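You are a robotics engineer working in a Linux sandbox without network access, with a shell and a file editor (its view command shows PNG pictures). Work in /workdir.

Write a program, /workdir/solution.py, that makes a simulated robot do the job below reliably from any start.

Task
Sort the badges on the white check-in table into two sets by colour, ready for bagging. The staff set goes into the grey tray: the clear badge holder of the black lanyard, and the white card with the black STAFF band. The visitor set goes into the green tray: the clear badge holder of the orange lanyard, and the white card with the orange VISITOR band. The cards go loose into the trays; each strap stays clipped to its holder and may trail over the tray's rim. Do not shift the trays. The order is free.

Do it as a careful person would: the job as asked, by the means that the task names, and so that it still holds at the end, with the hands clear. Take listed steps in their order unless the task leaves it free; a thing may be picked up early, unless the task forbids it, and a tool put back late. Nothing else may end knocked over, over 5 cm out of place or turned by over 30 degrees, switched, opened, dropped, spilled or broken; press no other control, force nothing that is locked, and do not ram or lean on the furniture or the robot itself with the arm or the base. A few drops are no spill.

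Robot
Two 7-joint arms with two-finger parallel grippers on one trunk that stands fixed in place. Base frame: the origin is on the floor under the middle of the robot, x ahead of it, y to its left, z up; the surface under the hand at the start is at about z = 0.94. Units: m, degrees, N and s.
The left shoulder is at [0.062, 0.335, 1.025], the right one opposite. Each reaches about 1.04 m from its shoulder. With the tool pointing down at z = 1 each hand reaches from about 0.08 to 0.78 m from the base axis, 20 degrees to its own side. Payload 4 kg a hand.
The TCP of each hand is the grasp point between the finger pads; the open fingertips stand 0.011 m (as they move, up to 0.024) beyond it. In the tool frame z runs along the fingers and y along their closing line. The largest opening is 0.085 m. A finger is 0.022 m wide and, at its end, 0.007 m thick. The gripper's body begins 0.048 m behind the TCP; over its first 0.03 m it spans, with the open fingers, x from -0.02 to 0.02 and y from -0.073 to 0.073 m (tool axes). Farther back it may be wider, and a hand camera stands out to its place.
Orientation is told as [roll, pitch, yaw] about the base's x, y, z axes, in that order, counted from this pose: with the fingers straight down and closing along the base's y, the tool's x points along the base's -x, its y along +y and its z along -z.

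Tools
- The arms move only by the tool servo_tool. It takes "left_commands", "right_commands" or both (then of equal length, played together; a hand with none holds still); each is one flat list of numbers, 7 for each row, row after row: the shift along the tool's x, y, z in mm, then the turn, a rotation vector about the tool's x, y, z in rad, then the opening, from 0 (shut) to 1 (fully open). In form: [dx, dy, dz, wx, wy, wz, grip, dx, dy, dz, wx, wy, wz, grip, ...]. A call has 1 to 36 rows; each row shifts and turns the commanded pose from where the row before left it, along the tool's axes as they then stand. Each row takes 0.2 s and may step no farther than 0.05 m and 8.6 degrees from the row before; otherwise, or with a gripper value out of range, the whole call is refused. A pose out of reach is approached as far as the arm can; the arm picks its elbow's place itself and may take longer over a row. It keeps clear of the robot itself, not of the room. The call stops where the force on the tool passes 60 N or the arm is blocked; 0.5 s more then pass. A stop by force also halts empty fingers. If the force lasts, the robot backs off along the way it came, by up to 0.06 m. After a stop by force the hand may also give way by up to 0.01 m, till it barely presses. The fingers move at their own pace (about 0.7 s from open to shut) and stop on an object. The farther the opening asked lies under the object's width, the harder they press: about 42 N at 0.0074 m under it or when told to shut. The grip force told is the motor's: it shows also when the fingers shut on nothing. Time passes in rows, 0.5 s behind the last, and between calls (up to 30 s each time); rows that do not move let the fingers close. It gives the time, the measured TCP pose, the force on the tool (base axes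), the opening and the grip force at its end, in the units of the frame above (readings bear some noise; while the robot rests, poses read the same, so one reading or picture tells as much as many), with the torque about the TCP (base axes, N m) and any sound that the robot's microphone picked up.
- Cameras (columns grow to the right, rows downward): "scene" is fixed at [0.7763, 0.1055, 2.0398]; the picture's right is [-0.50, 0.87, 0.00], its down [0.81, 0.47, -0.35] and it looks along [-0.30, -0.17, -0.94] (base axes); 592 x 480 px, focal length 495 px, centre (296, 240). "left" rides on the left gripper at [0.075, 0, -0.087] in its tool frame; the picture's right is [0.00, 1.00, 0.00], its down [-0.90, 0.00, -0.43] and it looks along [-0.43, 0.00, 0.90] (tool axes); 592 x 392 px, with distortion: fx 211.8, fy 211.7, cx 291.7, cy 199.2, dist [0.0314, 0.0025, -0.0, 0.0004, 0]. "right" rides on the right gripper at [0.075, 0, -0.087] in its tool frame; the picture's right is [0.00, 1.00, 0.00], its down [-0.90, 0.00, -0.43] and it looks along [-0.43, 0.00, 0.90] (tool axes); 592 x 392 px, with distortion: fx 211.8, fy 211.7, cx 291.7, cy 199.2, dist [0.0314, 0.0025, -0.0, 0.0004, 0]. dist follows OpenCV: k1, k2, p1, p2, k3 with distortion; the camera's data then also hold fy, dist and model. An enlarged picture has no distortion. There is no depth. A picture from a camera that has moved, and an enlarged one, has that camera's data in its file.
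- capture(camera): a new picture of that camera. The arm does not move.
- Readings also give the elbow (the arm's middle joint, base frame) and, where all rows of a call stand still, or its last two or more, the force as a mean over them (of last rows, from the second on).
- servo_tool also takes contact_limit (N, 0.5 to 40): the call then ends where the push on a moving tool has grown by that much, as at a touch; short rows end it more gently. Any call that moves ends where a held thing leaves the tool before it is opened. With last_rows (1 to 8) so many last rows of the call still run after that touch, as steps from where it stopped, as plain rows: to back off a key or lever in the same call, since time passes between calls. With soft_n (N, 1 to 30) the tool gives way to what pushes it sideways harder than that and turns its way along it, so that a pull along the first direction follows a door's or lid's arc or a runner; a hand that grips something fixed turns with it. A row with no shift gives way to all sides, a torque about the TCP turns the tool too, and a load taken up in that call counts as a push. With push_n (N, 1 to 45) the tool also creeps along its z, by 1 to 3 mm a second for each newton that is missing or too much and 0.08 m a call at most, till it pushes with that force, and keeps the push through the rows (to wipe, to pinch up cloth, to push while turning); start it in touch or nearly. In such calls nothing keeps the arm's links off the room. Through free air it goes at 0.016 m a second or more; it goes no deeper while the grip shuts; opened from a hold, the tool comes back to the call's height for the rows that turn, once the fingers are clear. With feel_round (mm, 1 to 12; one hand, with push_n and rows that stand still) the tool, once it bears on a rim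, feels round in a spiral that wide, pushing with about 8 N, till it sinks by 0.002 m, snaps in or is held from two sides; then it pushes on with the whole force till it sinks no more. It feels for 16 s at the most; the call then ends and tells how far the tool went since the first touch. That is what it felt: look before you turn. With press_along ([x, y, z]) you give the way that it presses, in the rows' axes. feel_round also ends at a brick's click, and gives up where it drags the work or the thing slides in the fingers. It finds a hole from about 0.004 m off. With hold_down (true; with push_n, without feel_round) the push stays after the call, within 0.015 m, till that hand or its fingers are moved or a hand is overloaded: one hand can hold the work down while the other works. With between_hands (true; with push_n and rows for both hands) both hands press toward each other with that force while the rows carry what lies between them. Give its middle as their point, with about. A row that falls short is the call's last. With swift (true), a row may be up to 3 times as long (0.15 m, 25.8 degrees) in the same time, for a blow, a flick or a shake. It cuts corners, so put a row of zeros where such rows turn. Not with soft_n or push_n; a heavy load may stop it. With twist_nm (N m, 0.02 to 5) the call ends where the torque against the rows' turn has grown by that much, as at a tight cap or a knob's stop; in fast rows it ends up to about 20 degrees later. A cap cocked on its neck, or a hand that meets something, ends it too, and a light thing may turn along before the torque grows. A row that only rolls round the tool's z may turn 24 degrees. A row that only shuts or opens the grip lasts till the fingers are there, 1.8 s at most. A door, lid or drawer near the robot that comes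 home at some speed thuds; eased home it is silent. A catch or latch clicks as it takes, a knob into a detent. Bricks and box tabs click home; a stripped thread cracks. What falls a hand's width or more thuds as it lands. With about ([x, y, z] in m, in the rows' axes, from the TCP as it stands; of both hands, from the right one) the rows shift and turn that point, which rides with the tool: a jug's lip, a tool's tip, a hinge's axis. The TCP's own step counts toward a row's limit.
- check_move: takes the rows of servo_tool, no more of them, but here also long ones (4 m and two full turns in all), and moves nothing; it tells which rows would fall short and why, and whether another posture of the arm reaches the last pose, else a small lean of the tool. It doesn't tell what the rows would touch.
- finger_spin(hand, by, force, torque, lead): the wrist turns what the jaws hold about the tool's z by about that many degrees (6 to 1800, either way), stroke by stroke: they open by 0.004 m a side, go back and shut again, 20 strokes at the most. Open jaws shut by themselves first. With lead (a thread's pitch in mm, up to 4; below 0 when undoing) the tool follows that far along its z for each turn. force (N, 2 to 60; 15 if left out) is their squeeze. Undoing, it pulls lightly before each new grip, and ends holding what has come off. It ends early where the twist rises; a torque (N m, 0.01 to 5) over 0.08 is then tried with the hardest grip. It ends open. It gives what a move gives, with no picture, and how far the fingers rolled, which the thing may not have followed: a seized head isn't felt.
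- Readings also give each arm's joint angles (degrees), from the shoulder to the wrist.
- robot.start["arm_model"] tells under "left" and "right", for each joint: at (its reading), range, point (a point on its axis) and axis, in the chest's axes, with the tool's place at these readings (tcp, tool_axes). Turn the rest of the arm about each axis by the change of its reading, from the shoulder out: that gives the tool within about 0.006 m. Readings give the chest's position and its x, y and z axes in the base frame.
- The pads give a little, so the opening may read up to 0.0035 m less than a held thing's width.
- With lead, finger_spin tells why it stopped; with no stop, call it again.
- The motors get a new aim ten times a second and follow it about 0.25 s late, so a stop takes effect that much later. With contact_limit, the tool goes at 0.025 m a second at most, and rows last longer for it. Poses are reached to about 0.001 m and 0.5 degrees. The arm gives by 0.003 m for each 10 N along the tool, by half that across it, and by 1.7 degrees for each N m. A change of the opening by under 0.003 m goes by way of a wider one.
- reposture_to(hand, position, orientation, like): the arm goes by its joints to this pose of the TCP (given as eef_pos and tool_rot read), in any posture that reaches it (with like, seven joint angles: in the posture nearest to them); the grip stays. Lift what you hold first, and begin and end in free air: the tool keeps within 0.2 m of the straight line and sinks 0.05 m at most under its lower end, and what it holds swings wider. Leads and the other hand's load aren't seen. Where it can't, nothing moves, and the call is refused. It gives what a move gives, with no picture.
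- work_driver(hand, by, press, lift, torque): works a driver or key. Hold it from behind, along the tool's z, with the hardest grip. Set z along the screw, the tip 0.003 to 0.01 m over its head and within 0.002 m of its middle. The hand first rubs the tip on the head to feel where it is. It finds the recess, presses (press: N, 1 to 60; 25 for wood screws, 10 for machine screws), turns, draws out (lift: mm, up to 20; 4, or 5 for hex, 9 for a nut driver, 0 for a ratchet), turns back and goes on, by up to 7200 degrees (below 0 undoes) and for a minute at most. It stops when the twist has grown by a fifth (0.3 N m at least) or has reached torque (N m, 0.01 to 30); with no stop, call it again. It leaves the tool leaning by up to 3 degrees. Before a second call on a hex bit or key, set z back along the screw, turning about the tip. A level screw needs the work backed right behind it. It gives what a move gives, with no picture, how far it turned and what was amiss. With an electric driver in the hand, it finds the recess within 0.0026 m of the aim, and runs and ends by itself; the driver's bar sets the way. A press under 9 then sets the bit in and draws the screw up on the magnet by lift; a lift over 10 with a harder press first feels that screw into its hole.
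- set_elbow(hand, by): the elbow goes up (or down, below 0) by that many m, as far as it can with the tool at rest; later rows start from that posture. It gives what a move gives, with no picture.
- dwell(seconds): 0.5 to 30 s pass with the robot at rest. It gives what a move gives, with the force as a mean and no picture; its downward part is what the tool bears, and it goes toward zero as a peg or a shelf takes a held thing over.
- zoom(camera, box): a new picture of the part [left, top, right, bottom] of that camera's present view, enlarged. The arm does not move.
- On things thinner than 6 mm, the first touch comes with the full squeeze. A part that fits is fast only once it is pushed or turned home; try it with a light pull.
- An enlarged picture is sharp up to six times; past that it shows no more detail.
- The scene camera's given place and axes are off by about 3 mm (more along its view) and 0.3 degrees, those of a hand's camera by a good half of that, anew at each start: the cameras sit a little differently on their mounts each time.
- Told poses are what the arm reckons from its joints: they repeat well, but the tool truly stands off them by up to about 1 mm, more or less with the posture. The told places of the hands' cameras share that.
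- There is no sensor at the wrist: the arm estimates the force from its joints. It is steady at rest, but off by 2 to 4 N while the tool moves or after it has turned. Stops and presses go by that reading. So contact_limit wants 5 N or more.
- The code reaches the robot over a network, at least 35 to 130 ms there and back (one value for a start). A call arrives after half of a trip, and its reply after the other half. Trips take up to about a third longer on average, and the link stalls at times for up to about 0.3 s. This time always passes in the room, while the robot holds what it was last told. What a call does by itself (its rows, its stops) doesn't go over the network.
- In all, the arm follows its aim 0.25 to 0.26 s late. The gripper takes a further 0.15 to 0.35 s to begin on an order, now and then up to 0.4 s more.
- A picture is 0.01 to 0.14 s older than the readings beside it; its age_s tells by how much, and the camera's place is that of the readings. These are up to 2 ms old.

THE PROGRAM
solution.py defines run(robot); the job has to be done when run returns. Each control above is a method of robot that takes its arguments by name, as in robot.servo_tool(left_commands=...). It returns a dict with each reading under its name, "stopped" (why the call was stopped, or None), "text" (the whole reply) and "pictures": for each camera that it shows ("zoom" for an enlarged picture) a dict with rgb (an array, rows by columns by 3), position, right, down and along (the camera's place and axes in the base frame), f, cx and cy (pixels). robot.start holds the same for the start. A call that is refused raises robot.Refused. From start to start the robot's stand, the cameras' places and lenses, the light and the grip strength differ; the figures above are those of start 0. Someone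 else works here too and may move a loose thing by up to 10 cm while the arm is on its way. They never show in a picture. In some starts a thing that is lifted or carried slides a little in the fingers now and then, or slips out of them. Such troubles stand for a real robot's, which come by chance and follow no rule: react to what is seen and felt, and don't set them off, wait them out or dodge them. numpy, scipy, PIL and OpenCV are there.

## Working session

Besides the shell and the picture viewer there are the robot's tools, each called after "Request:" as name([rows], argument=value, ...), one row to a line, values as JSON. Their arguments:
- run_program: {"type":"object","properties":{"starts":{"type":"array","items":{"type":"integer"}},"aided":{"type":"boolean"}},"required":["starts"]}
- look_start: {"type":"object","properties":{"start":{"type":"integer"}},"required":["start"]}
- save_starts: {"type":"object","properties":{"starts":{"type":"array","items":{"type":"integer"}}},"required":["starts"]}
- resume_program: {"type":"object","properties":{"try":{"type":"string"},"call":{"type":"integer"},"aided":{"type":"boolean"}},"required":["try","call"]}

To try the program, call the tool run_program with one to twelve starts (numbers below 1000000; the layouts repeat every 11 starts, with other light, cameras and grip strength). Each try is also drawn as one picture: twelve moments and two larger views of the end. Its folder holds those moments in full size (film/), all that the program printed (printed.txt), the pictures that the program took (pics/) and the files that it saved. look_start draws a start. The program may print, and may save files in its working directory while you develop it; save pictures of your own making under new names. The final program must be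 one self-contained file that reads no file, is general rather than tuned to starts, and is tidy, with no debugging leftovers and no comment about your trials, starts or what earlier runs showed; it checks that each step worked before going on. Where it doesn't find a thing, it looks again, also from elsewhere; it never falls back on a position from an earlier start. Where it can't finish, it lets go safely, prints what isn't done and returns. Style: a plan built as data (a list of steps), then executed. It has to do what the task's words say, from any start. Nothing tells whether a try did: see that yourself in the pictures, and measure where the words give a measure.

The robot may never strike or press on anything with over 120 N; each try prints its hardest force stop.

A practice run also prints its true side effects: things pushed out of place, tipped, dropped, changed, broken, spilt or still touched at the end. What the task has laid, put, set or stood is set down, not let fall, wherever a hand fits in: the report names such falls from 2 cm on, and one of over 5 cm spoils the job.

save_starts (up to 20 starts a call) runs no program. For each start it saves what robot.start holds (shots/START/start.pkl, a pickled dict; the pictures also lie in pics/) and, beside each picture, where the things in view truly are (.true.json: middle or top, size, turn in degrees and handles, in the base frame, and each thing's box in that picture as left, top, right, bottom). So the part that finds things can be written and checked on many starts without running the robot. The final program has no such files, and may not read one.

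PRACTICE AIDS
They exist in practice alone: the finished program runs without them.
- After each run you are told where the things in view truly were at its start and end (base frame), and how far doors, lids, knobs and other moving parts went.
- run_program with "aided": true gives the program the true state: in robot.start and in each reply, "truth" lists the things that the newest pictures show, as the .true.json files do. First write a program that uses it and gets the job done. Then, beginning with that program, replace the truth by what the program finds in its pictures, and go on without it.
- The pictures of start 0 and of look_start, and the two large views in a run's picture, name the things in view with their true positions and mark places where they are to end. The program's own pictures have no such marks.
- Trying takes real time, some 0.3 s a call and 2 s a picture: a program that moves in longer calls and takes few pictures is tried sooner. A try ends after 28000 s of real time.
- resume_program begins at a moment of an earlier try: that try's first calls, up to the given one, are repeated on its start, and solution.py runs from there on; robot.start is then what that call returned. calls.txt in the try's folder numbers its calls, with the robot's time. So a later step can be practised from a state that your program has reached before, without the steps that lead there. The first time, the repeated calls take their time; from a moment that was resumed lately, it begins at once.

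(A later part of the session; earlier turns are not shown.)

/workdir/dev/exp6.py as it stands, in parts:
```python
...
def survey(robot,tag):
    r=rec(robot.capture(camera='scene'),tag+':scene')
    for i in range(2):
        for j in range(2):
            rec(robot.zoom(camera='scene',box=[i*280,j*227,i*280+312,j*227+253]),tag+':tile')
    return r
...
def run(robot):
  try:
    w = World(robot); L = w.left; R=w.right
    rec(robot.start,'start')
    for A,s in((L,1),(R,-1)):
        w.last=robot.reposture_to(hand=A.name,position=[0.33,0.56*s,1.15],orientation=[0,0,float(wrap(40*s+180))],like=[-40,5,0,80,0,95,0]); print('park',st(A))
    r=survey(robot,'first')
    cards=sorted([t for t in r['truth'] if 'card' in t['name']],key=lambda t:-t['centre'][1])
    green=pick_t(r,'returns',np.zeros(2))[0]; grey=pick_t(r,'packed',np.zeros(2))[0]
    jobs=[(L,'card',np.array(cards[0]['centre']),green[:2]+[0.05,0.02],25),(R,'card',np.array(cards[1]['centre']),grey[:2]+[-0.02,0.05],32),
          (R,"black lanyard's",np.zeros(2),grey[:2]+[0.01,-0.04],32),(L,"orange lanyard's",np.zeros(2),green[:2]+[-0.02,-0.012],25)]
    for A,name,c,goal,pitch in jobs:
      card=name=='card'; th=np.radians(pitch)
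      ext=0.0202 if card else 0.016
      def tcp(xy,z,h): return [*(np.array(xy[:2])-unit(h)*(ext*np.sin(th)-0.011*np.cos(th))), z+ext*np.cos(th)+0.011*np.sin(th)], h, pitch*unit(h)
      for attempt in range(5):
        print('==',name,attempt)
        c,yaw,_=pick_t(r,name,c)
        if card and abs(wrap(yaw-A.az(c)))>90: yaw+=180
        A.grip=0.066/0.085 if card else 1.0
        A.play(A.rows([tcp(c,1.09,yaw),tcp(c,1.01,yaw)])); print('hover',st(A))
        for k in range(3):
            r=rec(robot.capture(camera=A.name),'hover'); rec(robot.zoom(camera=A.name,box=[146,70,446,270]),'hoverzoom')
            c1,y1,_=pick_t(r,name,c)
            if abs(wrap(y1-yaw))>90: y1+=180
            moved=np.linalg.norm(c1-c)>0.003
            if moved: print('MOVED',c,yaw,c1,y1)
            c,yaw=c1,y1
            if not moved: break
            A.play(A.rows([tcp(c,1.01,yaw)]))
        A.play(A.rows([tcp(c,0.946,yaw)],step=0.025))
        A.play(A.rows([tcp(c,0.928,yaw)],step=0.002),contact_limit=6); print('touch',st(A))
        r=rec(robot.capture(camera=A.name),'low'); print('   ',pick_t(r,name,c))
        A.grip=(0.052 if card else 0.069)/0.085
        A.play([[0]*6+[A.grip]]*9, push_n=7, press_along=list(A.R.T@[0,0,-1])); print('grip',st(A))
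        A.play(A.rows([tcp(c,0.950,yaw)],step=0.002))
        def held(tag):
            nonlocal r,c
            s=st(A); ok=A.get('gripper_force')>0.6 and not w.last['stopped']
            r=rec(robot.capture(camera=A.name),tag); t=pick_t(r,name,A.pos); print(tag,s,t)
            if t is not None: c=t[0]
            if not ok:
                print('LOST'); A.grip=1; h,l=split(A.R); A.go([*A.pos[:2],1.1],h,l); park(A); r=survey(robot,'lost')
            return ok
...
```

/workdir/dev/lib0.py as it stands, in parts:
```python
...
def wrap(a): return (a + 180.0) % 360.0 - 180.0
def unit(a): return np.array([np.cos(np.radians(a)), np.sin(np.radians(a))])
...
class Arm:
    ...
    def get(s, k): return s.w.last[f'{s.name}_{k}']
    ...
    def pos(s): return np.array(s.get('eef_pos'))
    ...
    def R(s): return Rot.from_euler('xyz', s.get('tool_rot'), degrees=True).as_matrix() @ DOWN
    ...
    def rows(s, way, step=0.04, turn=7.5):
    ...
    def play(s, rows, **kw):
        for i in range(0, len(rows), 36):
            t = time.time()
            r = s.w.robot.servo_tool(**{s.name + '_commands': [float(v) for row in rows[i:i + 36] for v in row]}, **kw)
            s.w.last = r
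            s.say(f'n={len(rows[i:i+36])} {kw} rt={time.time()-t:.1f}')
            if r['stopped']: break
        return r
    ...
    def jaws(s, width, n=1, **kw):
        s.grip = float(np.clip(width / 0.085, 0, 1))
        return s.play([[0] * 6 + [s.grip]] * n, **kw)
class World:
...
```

View /workdir/viz/s.png

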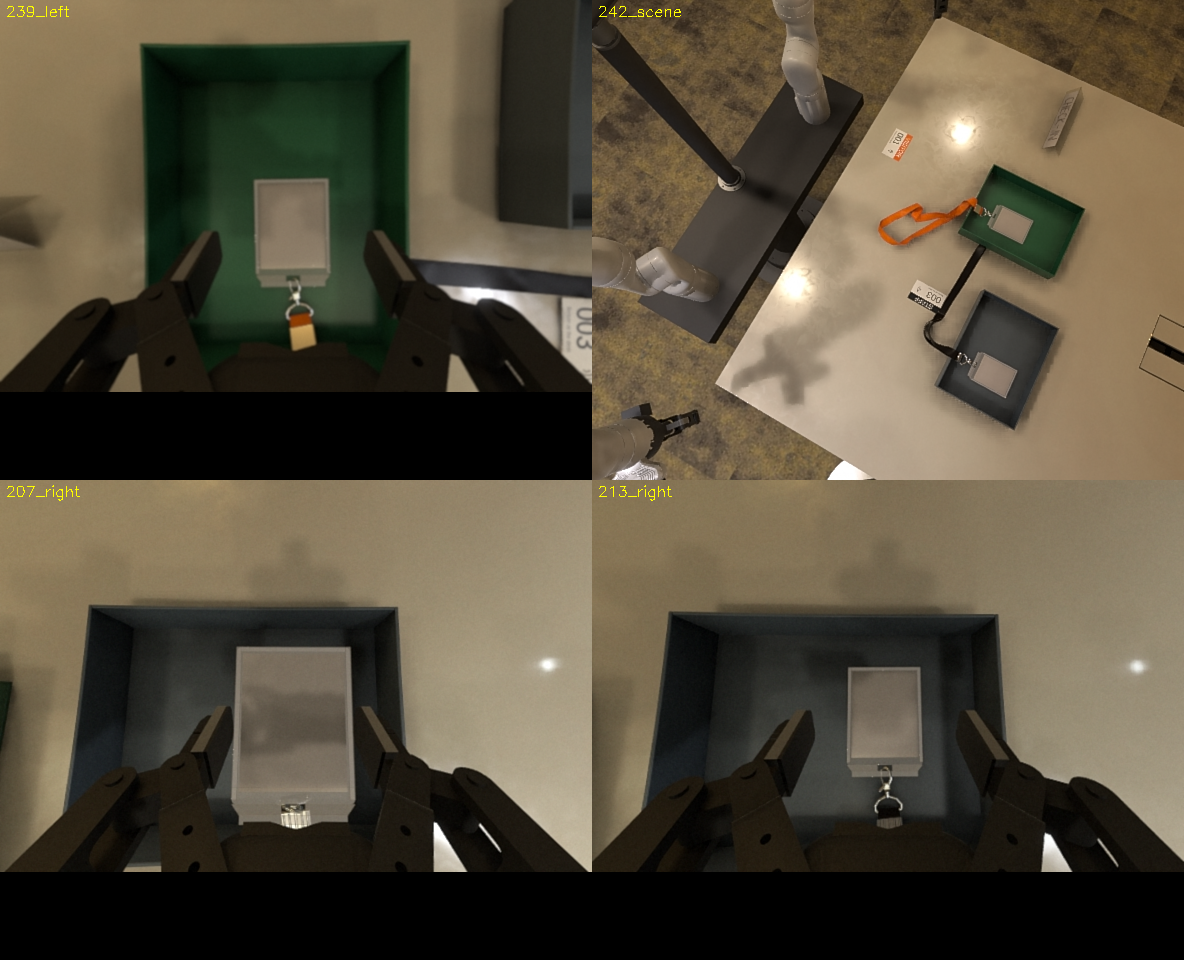

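```bash
cd /workdir && cat > dev/exp7.py <<'EOF'
Arm.say = lambda s, tag='': None
def find(robot, cam, name, near):
    r = robot.capture(camera=cam)
    c = [t for t in r['truth'] if name in t['name']]
    t = min(c, key=lambda t: np.linalg.norm(np.array(t['centre'][:2]) - near[:2]))
    return np.array(t['centre']), t['yaw'], t['tilt']
def st(L): return f"z{L.pos[2]:.4f} F{L.get('contact_force')[2]} w{L.get('width')} g{L.get('gripper_force')} {'STOP' if L.w.last['stopped'] else ''}"
def run(robot):
    w = World(robot); L = w.left; R=w.right
    c=np.array(max([t for t in robot.start['truth'] if 'card' in t['name']],key=lambda t:t['centre'][1])['centre']); c0=c.copy()
    w.last=robot.servo_tool(left_commands=[0]*7*8,right_commands=[0]*7*8); S=L.get('gripper_force'); print('strength',S,R.get('gripper_force'))
    def tcp(xy,z,h,pitch):
        th=np.radians(pitch); ext=0.0202
        return [*(np.array(xy[:2])-unit(h)*(ext*np.sin(th)-0.011*np.cos(th))), z+ext*np.cos(th)+0.011*np.sin(th)], h, pitch*unit(h)
    def go(*a,step=0.04,**k): return L.play(L.rows([tcp(*a)],step=step),**k)
    L.grip=0.064/0.085
    go(c,1.0,-90,25)
    def grab(F,pitch):
        nonlocal c
        c, yaw, _ = find(robot, 'left', 'card', c)
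        if abs(wrap(yaw+90))>90: yaw+=180
        L.grip = 0.064 / 0.085
        go(c,0.946,yaw,pitch); go(c,0.93,yaw,pitch,step=0.002,contact_limit=6)
        sq=0.0526-0.0074*F/S; L.grip=sq/0.085
        L.play([[0]*6+[L.grip]]*9, push_n=7, press_along=list(L.R.T@[0,0,-1])); s1=st(L)
        go(c,0.952,yaw,pitch,step=0.002); s2=st(L)
        c2,y2,t2=find(robot, 'left', 'card', c)
        print(pitch,F,round(sq,4),'|',s1,'|',s2,'|',np.round((c2-c)*1000),t2, 'OK' if c2[2]>0.944 else 'fail',end=' ')
        return c2[2]>0.944,yaw
    for F,pitch in [(4,25),(6,25),(8,25),(4,12),(6,12),(8,12)]:
        ok,yaw=grab(F,pitch)
        if ok:
            L.play(L.rows([tcp(c+[0.2,0,0],0.98,yaw,pitch),tcp(c,1.0,yaw,pitch),tcp(c,0.952,yaw,pitch)]*2,step=0.025))
            s=st(L); p=L.pos; c3,y3,t3=find(robot, 'left', 'card', p); print(s,np.round((c3-p)*1000),t3,'HELD' if c3[2]>0.944 else 'lost',end=''); c=c3
        print()
        go(c,0.942,yaw,pitch); L.jaws(0.064); go(c,0.96,yaw,pitch)
    for F in (5,6,4,7):
        ok,yaw=grab(F,20); print()
        if ok: break
    else: return
    e=np.array([c0[0]-0.09+0.010,c0[1],0.94])
    go(c0,0.946,0,20); go(e,0.946,0,20,step=0.02); go(e,0.9405,0,20); L.jaws(0.066); go(e,0.96,0,20)
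    c,yaw,t=find(robot,'left','card',e); print('edge',c,yaw,t)
    g=c-[0.033,0,0]
    go(g,0.95,0,25); go(g,0.934,0,25,step=0.002,contact_limit=6); print('deep',st(L))
    L.jaws(0.0526-0.0074*10/S,4); print('grip',st(L),find(robot,'left','card',e))
    go(g,0.96,0,25,step=0.005); go(c0,0.96,0,25,step=0.02)
    for k in range(4):
        L.play(L.rows([tcp(c0+[0.15,0,0],0.98,0,25),tcp(c0,1.0,0,25),tcp(c0,0.952,0,25)]*2,step=0.025))
        s=st(L); p=L.pos; c3,y3,t3=find(robot, 'left', 'card', p); print(s,np.round((c3-p)*1000),t3,'HELD' if c3[2]>0.944 else 'lost')
        if k==2: L.jaws(0)
EOF
cat dev/lib0.py dev/exp7.py > solution.py
```

```text
(no output)
```

Request:
run_program(starts=[2,1,3], aided=true)

```text
start 2: the program ran to its end; ended at 165 s after 98 calls; force stops 0; side effects: returns tray was pushed out of place; access card is still touched; picture: runs/008_start2/film.png
truly, at the start (base frame, m): long black lanyard's badge holder middle [0.576, -0.24, 0.942], turned -81.0 degrees; packed tray middle [0.87, -0.12, 0.965], turned 0.0 degrees; orange lanyard's badge holder middle [0.335, 0.02, 0.942], turned -180.0 degrees; returns tray middle [0.78, 0.22, 0.965], turned -90.0 degrees; access card middle [0.39, 0.15, 0.94], turned -90.0 degrees; access card middle [0.39, 0.27, 0.94], turned -90.0 degrees; orange lanyard middle [0.388, -0.089, 0.945], its own corners [[0.391, -0.044, 0.941], [0.41, -0.038, 0.943], [0.392, -0.044, 0.943], [0.41, -0.037, 0.941]], 76% lying open; tape crimp middle [0.396, -0.026, 0.943], turned to 8.8 degrees (shut -170.0, open 170.0); swivel ring middle [0.389, -0.008, 0.944], turned to -0.0 degrees (shut 0.0, open 360.0); snap hook middle [0.383, 0.012, 0.943], turned to -71.0 degrees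 (shut -76.0, open 75.0); tape crimp middle [0.569, -0.147, 0.942], turned to -5.9 degrees (shut -170.0, open 170.0); swivel ring middle [0.569, -0.166, 0.943], turned to -0.0 degrees (shut 0.0, open 360.0); snap hook middle [0.569, -0.187, 0.943], turned to -9.3 degrees (shut -75.0, open 75.0); long black lanyard middle [0.676, -0.038, 0.943], its own corners [[0.579, -0.131, 0.941], [0.579, -0.131, 0.943], [0.559, -0.131, 0.943], [0.559, -0.131, 0.941]], 61% lying open
truly, at the end (base frame, m): long black lanyard's badge holder middle [0.576, -0.24, 0.942], turned -81.0 degrees; packed tray middle [0.87, -0.12, 0.965], turned 0.0 degrees; orange lanyard's badge holder middle [0.335, 0.02, 0.942], turned -180.0 degrees; returns tray middle [0.847, 0.211, 0.965], turned -96.0 degrees; access card middle [0.39, 0.15, 0.94], turned -90.0 degrees; access card middle [0.424, 0.271, 0.957], turned -1.0 degrees; orange lanyard middle [0.388, -0.089, 0.945], its own corners [[0.391, -0.044, 0.941], [0.41, -0.038, 0.943], [0.392, -0.044, 0.943], [0.41, -0.037, 0.941]], 76% lying open; snap hook middle [0.383, 0.012, 0.943], turned to -71.0 degrees (shut -76.0, open 75.0); tape crimp middle [0.396, -0.026, 0.943], turned to 8.8 degrees (shut -170.0, open 170.0); swivel ring middle [0.389, -0.008, 0.944], turned to -0.0 degrees (shut 0.0, open 360.0); tape crimp middle [0.569, -0.147, 0.942], turned to -5.9 degrees (shut -170.0, open 170.0); long black lanyard middle [0.694, -0.035, 0.944], its own corners [[0.579, -0.131, 0.941], [0.579, -0.131, 0.943], [0.559, -0.131, 0.943], [0.559, -0.131, 0.941]], 60% lying open
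truly, parts that move: tape crimp turns from -170 (shut) to 170 (open) degrees: 8.8 at the start, 8.8 to 8.8 on the way, 8.8 at the end; swivel ring turns from 0 (shut) to 360 (open) degrees: -0 at the start, -0 to -0 on the way, -0 at the end; snap hook turns from -76 (shut) to 75 (open) degrees: -71 at the start, -71 to -71 on the way, -71 at the end; tape crimp turns from -170 (shut) to 170 (open) degrees: -5.9 at the start, -5.9 to -5.9 on the way, -5.9 at the end; swivel ring turns from 0 (shut) to 360 (open) degrees: -0 at the start, -0 to -0 on the way, -0 at the end; snap hook turns from -75 (shut) to 75 (open) degrees: -9.3 at the start, -9.3 to -9.3 on the way, -9.3 at the end; snap hook turns from -76 (shut) to 75 (open) degrees: -71 at the start, -71 to -71 on the way, -71 at the end; swivel ring turns from 0 (shut) to 360 (open) degrees: -0 at the start, -0 to -0 on the way, -0 at the end
strength 15.9 14.3
25 4 0.0507 | z0.9628 F7.3 w0.0529 g3.8  | z0.9711 F-0.7 w0.0529 g2.6  | [ 0. -1.  8.] 0 OK z0.9737 F1.5 w0.0524 g3.0  [  0.   0. -23.] 0 HELD
25 6 0.0498 | z0.9632 F8.3 w0.0529 g5.0  | z0.9723 F1.0 w0.0524 g4.4  | [ 0. -1. 10.] 0 OK z1.0206 F2.1 w0.0497 g0.1 STOP [  7.   1. -81.] 0 lost
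25 8 0.0489 | z0.9632 F5.9 w0.0524 g5.5  | z0.9709 F-0.9 w0.052 g4.8  | [ 0. -1.  8.] 0 OK z1.0174 F0.0 w0.0488 g0.1 STOP [ 11.  -0. -77.] 0 lost
12 4 0.0507 | z0.9621 F7.3 w0.0529 g3.0  | z0.9707 F0.4 w0.0529 g2.4  | [-1.  0.  9.] 0 OK z0.9739 F1.2 w0.0529 g2.5  [  0.   7. -22.] 0 HELD
12 6 0.0498 | z0.9624 F6.4 w0.0524 g4.3  | z0.9705 F0.4 w0.0524 g4.3  | [ 0. -2.  9.] 0 OK z0.9736 F0.9 w0.0524 g4.4  [  0.   6. -22.] 0 HELD
12 8 0.0489 | z0.9622 F6.9 w0.0524 g6.8  | z0.9700 F-1.4 w0.052 g6.0  | [ 0. -1.  8.] 1 OK z0.9899 F-2.9 w0.0483 g0.0 STOP [  3.   7. -50.] 0 lost
20 5 0.0503 | z0.9628 F6.8 w0.0529 g3.8  | z0.9713 F2.0 w0.0524 g2.9  | [ 1. -1.  9.] 0 OK 
edge [0.311 0.27  0.94 ] -1.0 0
deep z0.9577 F0.2 w0.066 g0.0 
grip z0.9580 F1.3 w0.0541 g11.3  (array([0.311, 0.269, 0.94 ]), -1.0, 0)
z0.9748 F0.4 w0.0541 g12.2  [ 32.  -0. -18.] 0 HELD
z0.9744 F0.3 w0.0541 g11.6  [ 31.  -1. -18.] 0 HELD
z0.9745 F1.3 w0.0541 g11.4  [ 31.  -1. -18.] 0 HELD
z0.9745 F0.7 w0.0541 g19.3  [ 32.   0. -18.] 0 HELD

start 1: the program ran to its end; ended at 180 s after 107 calls; force stops 0; side effects: access card is still touched; picture: runs/008_start1/film.png
truly, at the start (base frame, m): long black lanyard's badge holder middle [0.475, -0.34, 0.942], turned -81.0 degrees; packed tray middle [0.77, -0.22, 0.965], turned 0.0 degrees; orange lanyard's badge holder middle [0.235, -0.08, 0.942], turned -180.0 degrees; returns tray middle [0.68, 0.12, 0.965], turned -90.0 degrees; access card middle [0.29, 0.05, 0.94], turned -90.0 degrees; access card middle [0.29, 0.17, 0.94], turned -90.0 degrees; swivel ring middle [0.469, -0.266, 0.943], turned to -0.0 degrees (shut 0.0, open 360.0); snap hook middle [0.468, -0.287, 0.943], turned to -9.3 degrees (shut -75.0, open 75.0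); tape crimp middle [0.469, -0.247, 0.942], turned to -5.9 degrees (shut -170.0, open 170.0); orange lanyard middle [0.288, -0.189, 0.945], its own corners [[0.291, -0.144, 0.941], [0.31, -0.138, 0.943], [0.292, -0.144, 0.943], [0.31, -0.137, 0.941]], 76% lying open; tape crimp middle [0.296, -0.126, 0.943], turned to 8.8 degrees (shut -170.0, open 170.0); swivel ring middle [0.289, -0.108, 0.944], turned to -0.0 degrees (shut 0.0, open 360.0); snap hook middle [0.283, -0.088, 0.943], turned to -71.0 degrees (shut -76.0, open 75.0); long black lanyard middle [0.576, -0.138, 0.943], its own corners [[0.479, -0.231, 0.941], [0.479, -0.231, 0.943], [0.459, -0.231, 0.943], [0.459, -0.231, 0.941]], 61% lying open
truly, at the end (base frame, m): long black lanyard's badge holder middle [0.475, -0.34, 0.942], turned -81.0 degrees; packed tray middle [0.77, -0.22, 0.965], turned 0.0 degrees; orange lanyard's badge holder middle [0.235, -0.08, 0.942], turned -180.0 degrees; returns tray middle [0.68, 0.12, 0.965], turned -90.0 degrees; access card middle [0.324, 0.17, 0.959], turned 0.0 degrees; access card middle [0.417, 0.172, 0.94], turned -89.0 degrees; swivel ring middle [0.469, -0.266, 0.943], turned to -0.0 degrees (shut 0.0, open 360.0); snap hook middle [0.468, -0.287, 0.943], turned to -9.3 degrees (shut -75.0, open 75.0); tape crimp middle [0.469, -0.247, 0.942], turned to -5.9 degrees (shut -170.0, open 170.0); snap hook middle [0.283, -0.088, 0.943], turned to -71.0 degrees (shut -76.0, open 75.0); orange lanyard middle [0.288, -0.189, 0.945], its own corners [[0.291, -0.144, 0.941], [0.31, -0.138, 0.943], [0.292, -0.144, 0.943], [0.31, -0.137, 0.941]], 76% lying open; swivel ring middle [0.289, -0.108, 0.944], turned to -0.0 degrees (shut 0.0, open 360.0); tape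 crimp middle [0.296, -0.126, 0.943], turned to 8.8 degrees (shut -170.0, open 170.0); long black lanyard middle [0.576, -0.138, 0.943], its own corners [[0.479, -0.231, 0.941], [0.479, -0.231, 0.943], [0.459, -0.231, 0.943], [0.459, -0.231, 0.941]], 61% lying open
truly, parts that move: swivel ring turns from 0 (shut) to 360 (open) degrees: -0 at the start, -0 to -0 on the way, -0 at the end; snap hook turns from -75 (shut) to 75 (open) degrees: -9.3 at the start, -9.3 to -9.3 on the way, -9.3 at the end; tape crimp turns from -170 (shut) to 170 (open) degrees: -5.9 at the start, -5.9 to -5.9 on the way, -5.9 at the end; tape crimp turns from -170 (shut) to 170 (open) degrees: 8.8 at the start, 8.8 to 8.8 on the way, 8.8 at the end; swivel ring turns from 0 (shut) to 360 (open) degrees: -0 at the start, -0 to -0 on the way, -0 at the end; snap hook turns from -76 (shut) to 75 (open) degrees: -71 at the start, -71 to -71 on the way, -71 at the end
strength 24.2 22.5
25 4 0.0514 | z0.9629 F8.1 w0.0528 g3.7  | z0.9716 F-2.2 w0.0528 g2.7  | [0. 0. 9.] 0 OK z0.9743 F-0.5 w0.0525 g2.6  [  0.   2. -23.] 0 HELD
25 6 0.0508 | z0.9632 F6.7 w0.0528 g6.6  | z0.9721 F-0.1 w0.0536 g0.0 STOP | [-2. -1.  0.] 0 fail 
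25 8 0.0502 | z0.9635 F7.1 w0.052 g6.3  | z0.9677 F0.4 w0.0491 g0.1 STOP | [-1.  0.  0.] 0 fail 
12 4 0.0514 | z0.9625 F5.5 w0.0528 g3.8  | z0.9720 F1.1 w0.0528 g3.0  | [ 0.  0. 10.] 0 OK z0.9746 F1.6 w0.0525 g2.5  [ -0.   6. -22.] 0 HELD
12 6 0.0508 | z0.9621 F7.0 w0.0525 g7.2  | z0.9719 F-0.1 w0.052 g3.5  | [ 0.  0. 10.] 0 OK z0.9744 F0.1 w0.052 g3.1  [ -0.   8. -21.] 0 HELD
12 8 0.0502 | z0.9629 F1.0 w0.0512 g1.5 STOP | z0.9745 F0.0 w0.0512 g1.7  | [ 1. -1. 12.] 0 OK z0.9744 F1.0 w0.0504 g0.0  [   2. -117.  -34.] 0 lost
20 5 0.0511 | z0.9646 F0.4 w0.0507 g0.0 STOP | z0.9749 F0.7 w0.0507 g0.1  | [ 5. -1.  0.] 0 fail 
20 6 0.0508 | z0.9636 F2.7 w0.0512 g0.2 STOP | z0.9736 F-1.3 w0.0512 g0.1  | [7. 0. 0.] 0 fail 
20 4 0.0514 | z0.9627 F6.1 w0.0528 g3.8  | z0.9716 F-0.8 w0.0528 g2.8  | [0. 0. 9.] 0 OK 
edge [0.21  0.169 0.94 ] 0.0 0
deep z0.9561 F-0.1 w0.0663 g0.0 
grip z0.9564 F0.5 w0.0541 g18.2  (array([0.21 , 0.168, 0.941]), 1.0, 1)
z0.9740 F-1.4 w0.0541 g18.0  [ 31.   0. -16.] 1 HELD
z0.9752 F0.7 w0.0541 g18.1  [ 32.   0. -16.] 1 HELD
z0.9741 F-0.6 w0.0541 g18.4  [ 32.  -0. -16.] 1 HELD
z0.9745 F0.5 w0.0541 g30.3  [ 32.  -0. -16.] 1 HELD

start 3: the program ran to its end; ended at 181 s after 101 calls; force stops 0; side effects: access card is still touched; picture: runs/008_start3/film.png
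truly, at the start (base frame, m): long black lanyard's badge holder middle [0.476, -0.29, 0.942], turned -81.0 degrees; packed tray middle [0.77, -0.17, 0.965], turned 0.0 degrees; orange lanyard's badge holder middle [0.235, -0.03, 0.942], turned -180.0 degrees; returns tray middle [0.68, 0.17, 0.965], turned -90.0 degrees; access card middle [0.29, 0.1, 0.94], turned -90.0 degrees; access card middle [0.29, 0.22, 0.94], turned -90.0 degrees; orange lanyard middle [0.288, -0.139, 0.945], its own corners [[0.291, -0.094, 0.941], [0.31, -0.088, 0.943], [0.292, -0.094, 0.943], [0.31, -0.087, 0.941]], 76% lying open; tape crimp middle [0.296, -0.076, 0.943], turned to 8.8 degrees (shut -170.0, open 170.0); swivel ring middle [0.289, -0.058, 0.944], turned to -0.0 degrees (shut 0.0, open 360.0); snap hook middle [0.283, -0.038, 0.943], turned to -71.0 degrees (shut -76.0, open 75.0); tape crimp middle [0.469, -0.197, 0.942], turned to -5.9 degrees (shut -170.0, open 170.0); swivel ring middle [0.469, -0.216, 0.943], turned to -0.0 degrees (shut 0.0, open 360.0); snap hook middle [0.469, -0.237, 0.943], turned to -9.3 degrees (shut -75.0, open 75.0); long black lanyard middle [0.576, -0.088, 0.943], its own corners [[0.479, -0.181, 0.941], [0.479, -0.181, 0.943], [0.459, -0.181, 0.943], [0.459, -0.181, 0.941]], 61% lying open
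truly, at the end (base frame, m): long black lanyard's badge holder middle [0.476, -0.29, 0.942], turned -81.0 degrees; packed tray middle [0.77, -0.17, 0.965], turned 0.0 degrees; orange lanyard's badge holder middle [0.235, -0.03, 0.942], turned -180.0 degrees; returns tray middle [0.68, 0.17, 0.965], turned -90.0 degrees; access card middle [0.29, 0.1, 0.94], turned -90.0 degrees; access card middle [0.323, 0.219, 0.958], turned 0.0 degrees; orange lanyard middle [0.288, -0.139, 0.945], its own corners [[0.291, -0.094, 0.941], [0.31, -0.088, 0.943], [0.292, -0.094, 0.943], [0.31, -0.087, 0.941]], 76% lying open; tape crimp middle [0.296, -0.076, 0.943], turned to 8.8 degrees (shut -170.0, open 170.0); swivel ring middle [0.289, -0.058, 0.944], turned to -0.0 degrees (shut 0.0, open 360.0); snap hook middle [0.283, -0.038, 0.943], turned to -71.0 degrees (shut -76.0, open 75.0); tape crimp middle [0.469, -0.197, 0.942], turned to -5.9 degrees (shut -170.0, open 170.0); swivel ring middle [0.469, -0.216, 0.943], turned to -0.0 degrees (shut 0.0, open 360.0); snap hook middle [0.469, -0.237, 0.943], turned to -9.3 degrees (shut -75.0, open 75.0); long black lanyard middle [0.576, -0.088, 0.943], its own corners [[0.479, -0.181, 0.941], [0.479, -0.181, 0.943], [0.459, -0.181, 0.943], [0.459, -0.181, 0.941]], 61% lying open
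truly, parts that move: tape crimp turns from -170 (shut) to 170 (open) degrees: 8.8 at the start, 8.8 to 8.8 on the way, 8.8 at the end; swivel ring turns from 0 (shut) to 360 (open) degrees: -0 at the start, -0 to -0 on the way, -0 at the end; snap hook turns from -76 (shut) to 75 (open) degrees: -71 at the start, -71 to -71 on the way, -71 at the end; tape crimp turns from -170 (shut) to 170 (open) degrees: -5.9 at the start, -5.9 to -5.9 on the way, -5.9 at the end; swivel ring turns from 0 (shut) to 360 (open) degrees: -0 at the start, -0 to -0 on the way, -0 at the end; snap hook turns from -75 (shut) to 75 (open) degrees: -9.3 at the start, -9.3 to -9.3 on the way, -9.3 at the end
strength 34.5 35.0
25 4 0.0517 | z0.9634 F7.5 w0.0528 g4.7  | z0.9732 F-2.1 w0.0528 g3.7  | [ 1. -1. 10.] 0 OK z0.9734 F0.1 w0.0528 g3.4  [  0.   2. -22.] 1 HELD
25 6 0.0513 | z0.9635 F6.4 w0.0525 g3.9  | z0.9733 F-0.9 w0.0528 g3.2  | [ 1. -1. 10.] 0 OK z0.9734 F1.3 w0.0525 g2.9  [  0.   1. -23.] 0 HELD
25 8 0.0509 | z0.9636 F8.7 w0.0528 g5.2  | z0.9723 F-0.3 w0.0525 g4.1  | [ 0. -1.  9.] 0 OK z0.9743 F0.9 w0.0525 g4.3  [  0.   1. -23.] 0 HELD
12 4 0.0517 | z0.9622 F5.2 w0.0528 g2.5  | z0.9715 F-0.9 w0.0528 g1.8  | [1. 0. 9.] 1 OK z0.9740 F-1.2 w0.0528 g1.6  [  0.   7. -22.] 0 HELD
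12 6 0.0513 | z0.9625 F7.4 w0.0528 g4.2  | z0.9715 F-1.6 w0.0528 g3.3  | [-1. -1.  9.] 0 OK z0.9740 F1.4 w0.0528 g2.7  [  0.   7. -22.] 0 HELD
12 8 0.0509 | z0.9625 F7.7 w0.0528 g5.0  | z0.9709 F-1.1 w0.0525 g3.5  | [1. 0. 9.] 0 OK z0.9741 F1.5 w0.0525 g3.2  [ -0.   7. -22.] 0 HELD
20 5 0.0515 | z0.9631 F7.2 w0.0528 g2.3  | z0.9719 F-0.6 w0.0528 g1.6  | [0. 0. 9.] 0 OK 
edge [0.21 0.22 0.94] 0.0 0
deep z0.9565 F-0.5 w0.0664 g0.1 
grip z0.9566 F0.0 w0.0541 g12.0  (array([0.21 , 0.219, 0.941]), 0.0, 1)
z0.9747 F0.4 w0.0541 g12.5  [ 32.  -0. -16.] 1 HELD
z0.9750 F-0.7 w0.0541 g12.6  [ 32.   0. -16.] 1 HELD
z0.9743 F0.6 w0.0541 g12.6  [ 32.  -0. -16.] 0 HELD
z0.9746 F0.1 w0.0541 g40.7  [ 32.  -0. -17.] 0 HELD
```

```bash
cd /workdir && python3 - <<'EOF'
s=open('dev/exp6.py').read()
s=s.replace("DATA=[]","DATA=[]\nLOG=open('log.txt','w')\nimport builtins\ndef print(*a,**k): builtins.print(*a,**k,file=LOG,flush=True)")
s=s.replace("    r=survey(robot,'first')","    w.last=robot.servo_tool(left_commands=[0]*7*8,right_commands=[0]*7*8); L.S=L.get('gripper_force'); R.S=R.get('gripper_force'); print('strength',L.S,R.S)\n    r=survey(robot,'first')")
s=s.replace("(0.052 if card else 0.069)","(0.0526-0.0074*3.8/A.S if card else 0.072-0.0074*min(1,13/A.S))")
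s=s.replace("            if t is not None: c=t[0]","            if t is not None: c=t[0]; print('   rel',np.round(A.R.T@(c-A.pos)*1000))")
s=s.replace("range(5):\n        print('=='","range(4):\n        print('=='")
open('dev/exp6.py','w').write(s)
EOF
cat dev/lib0.py dev/exp6.py > solution.py
```

```text
(no output)
```

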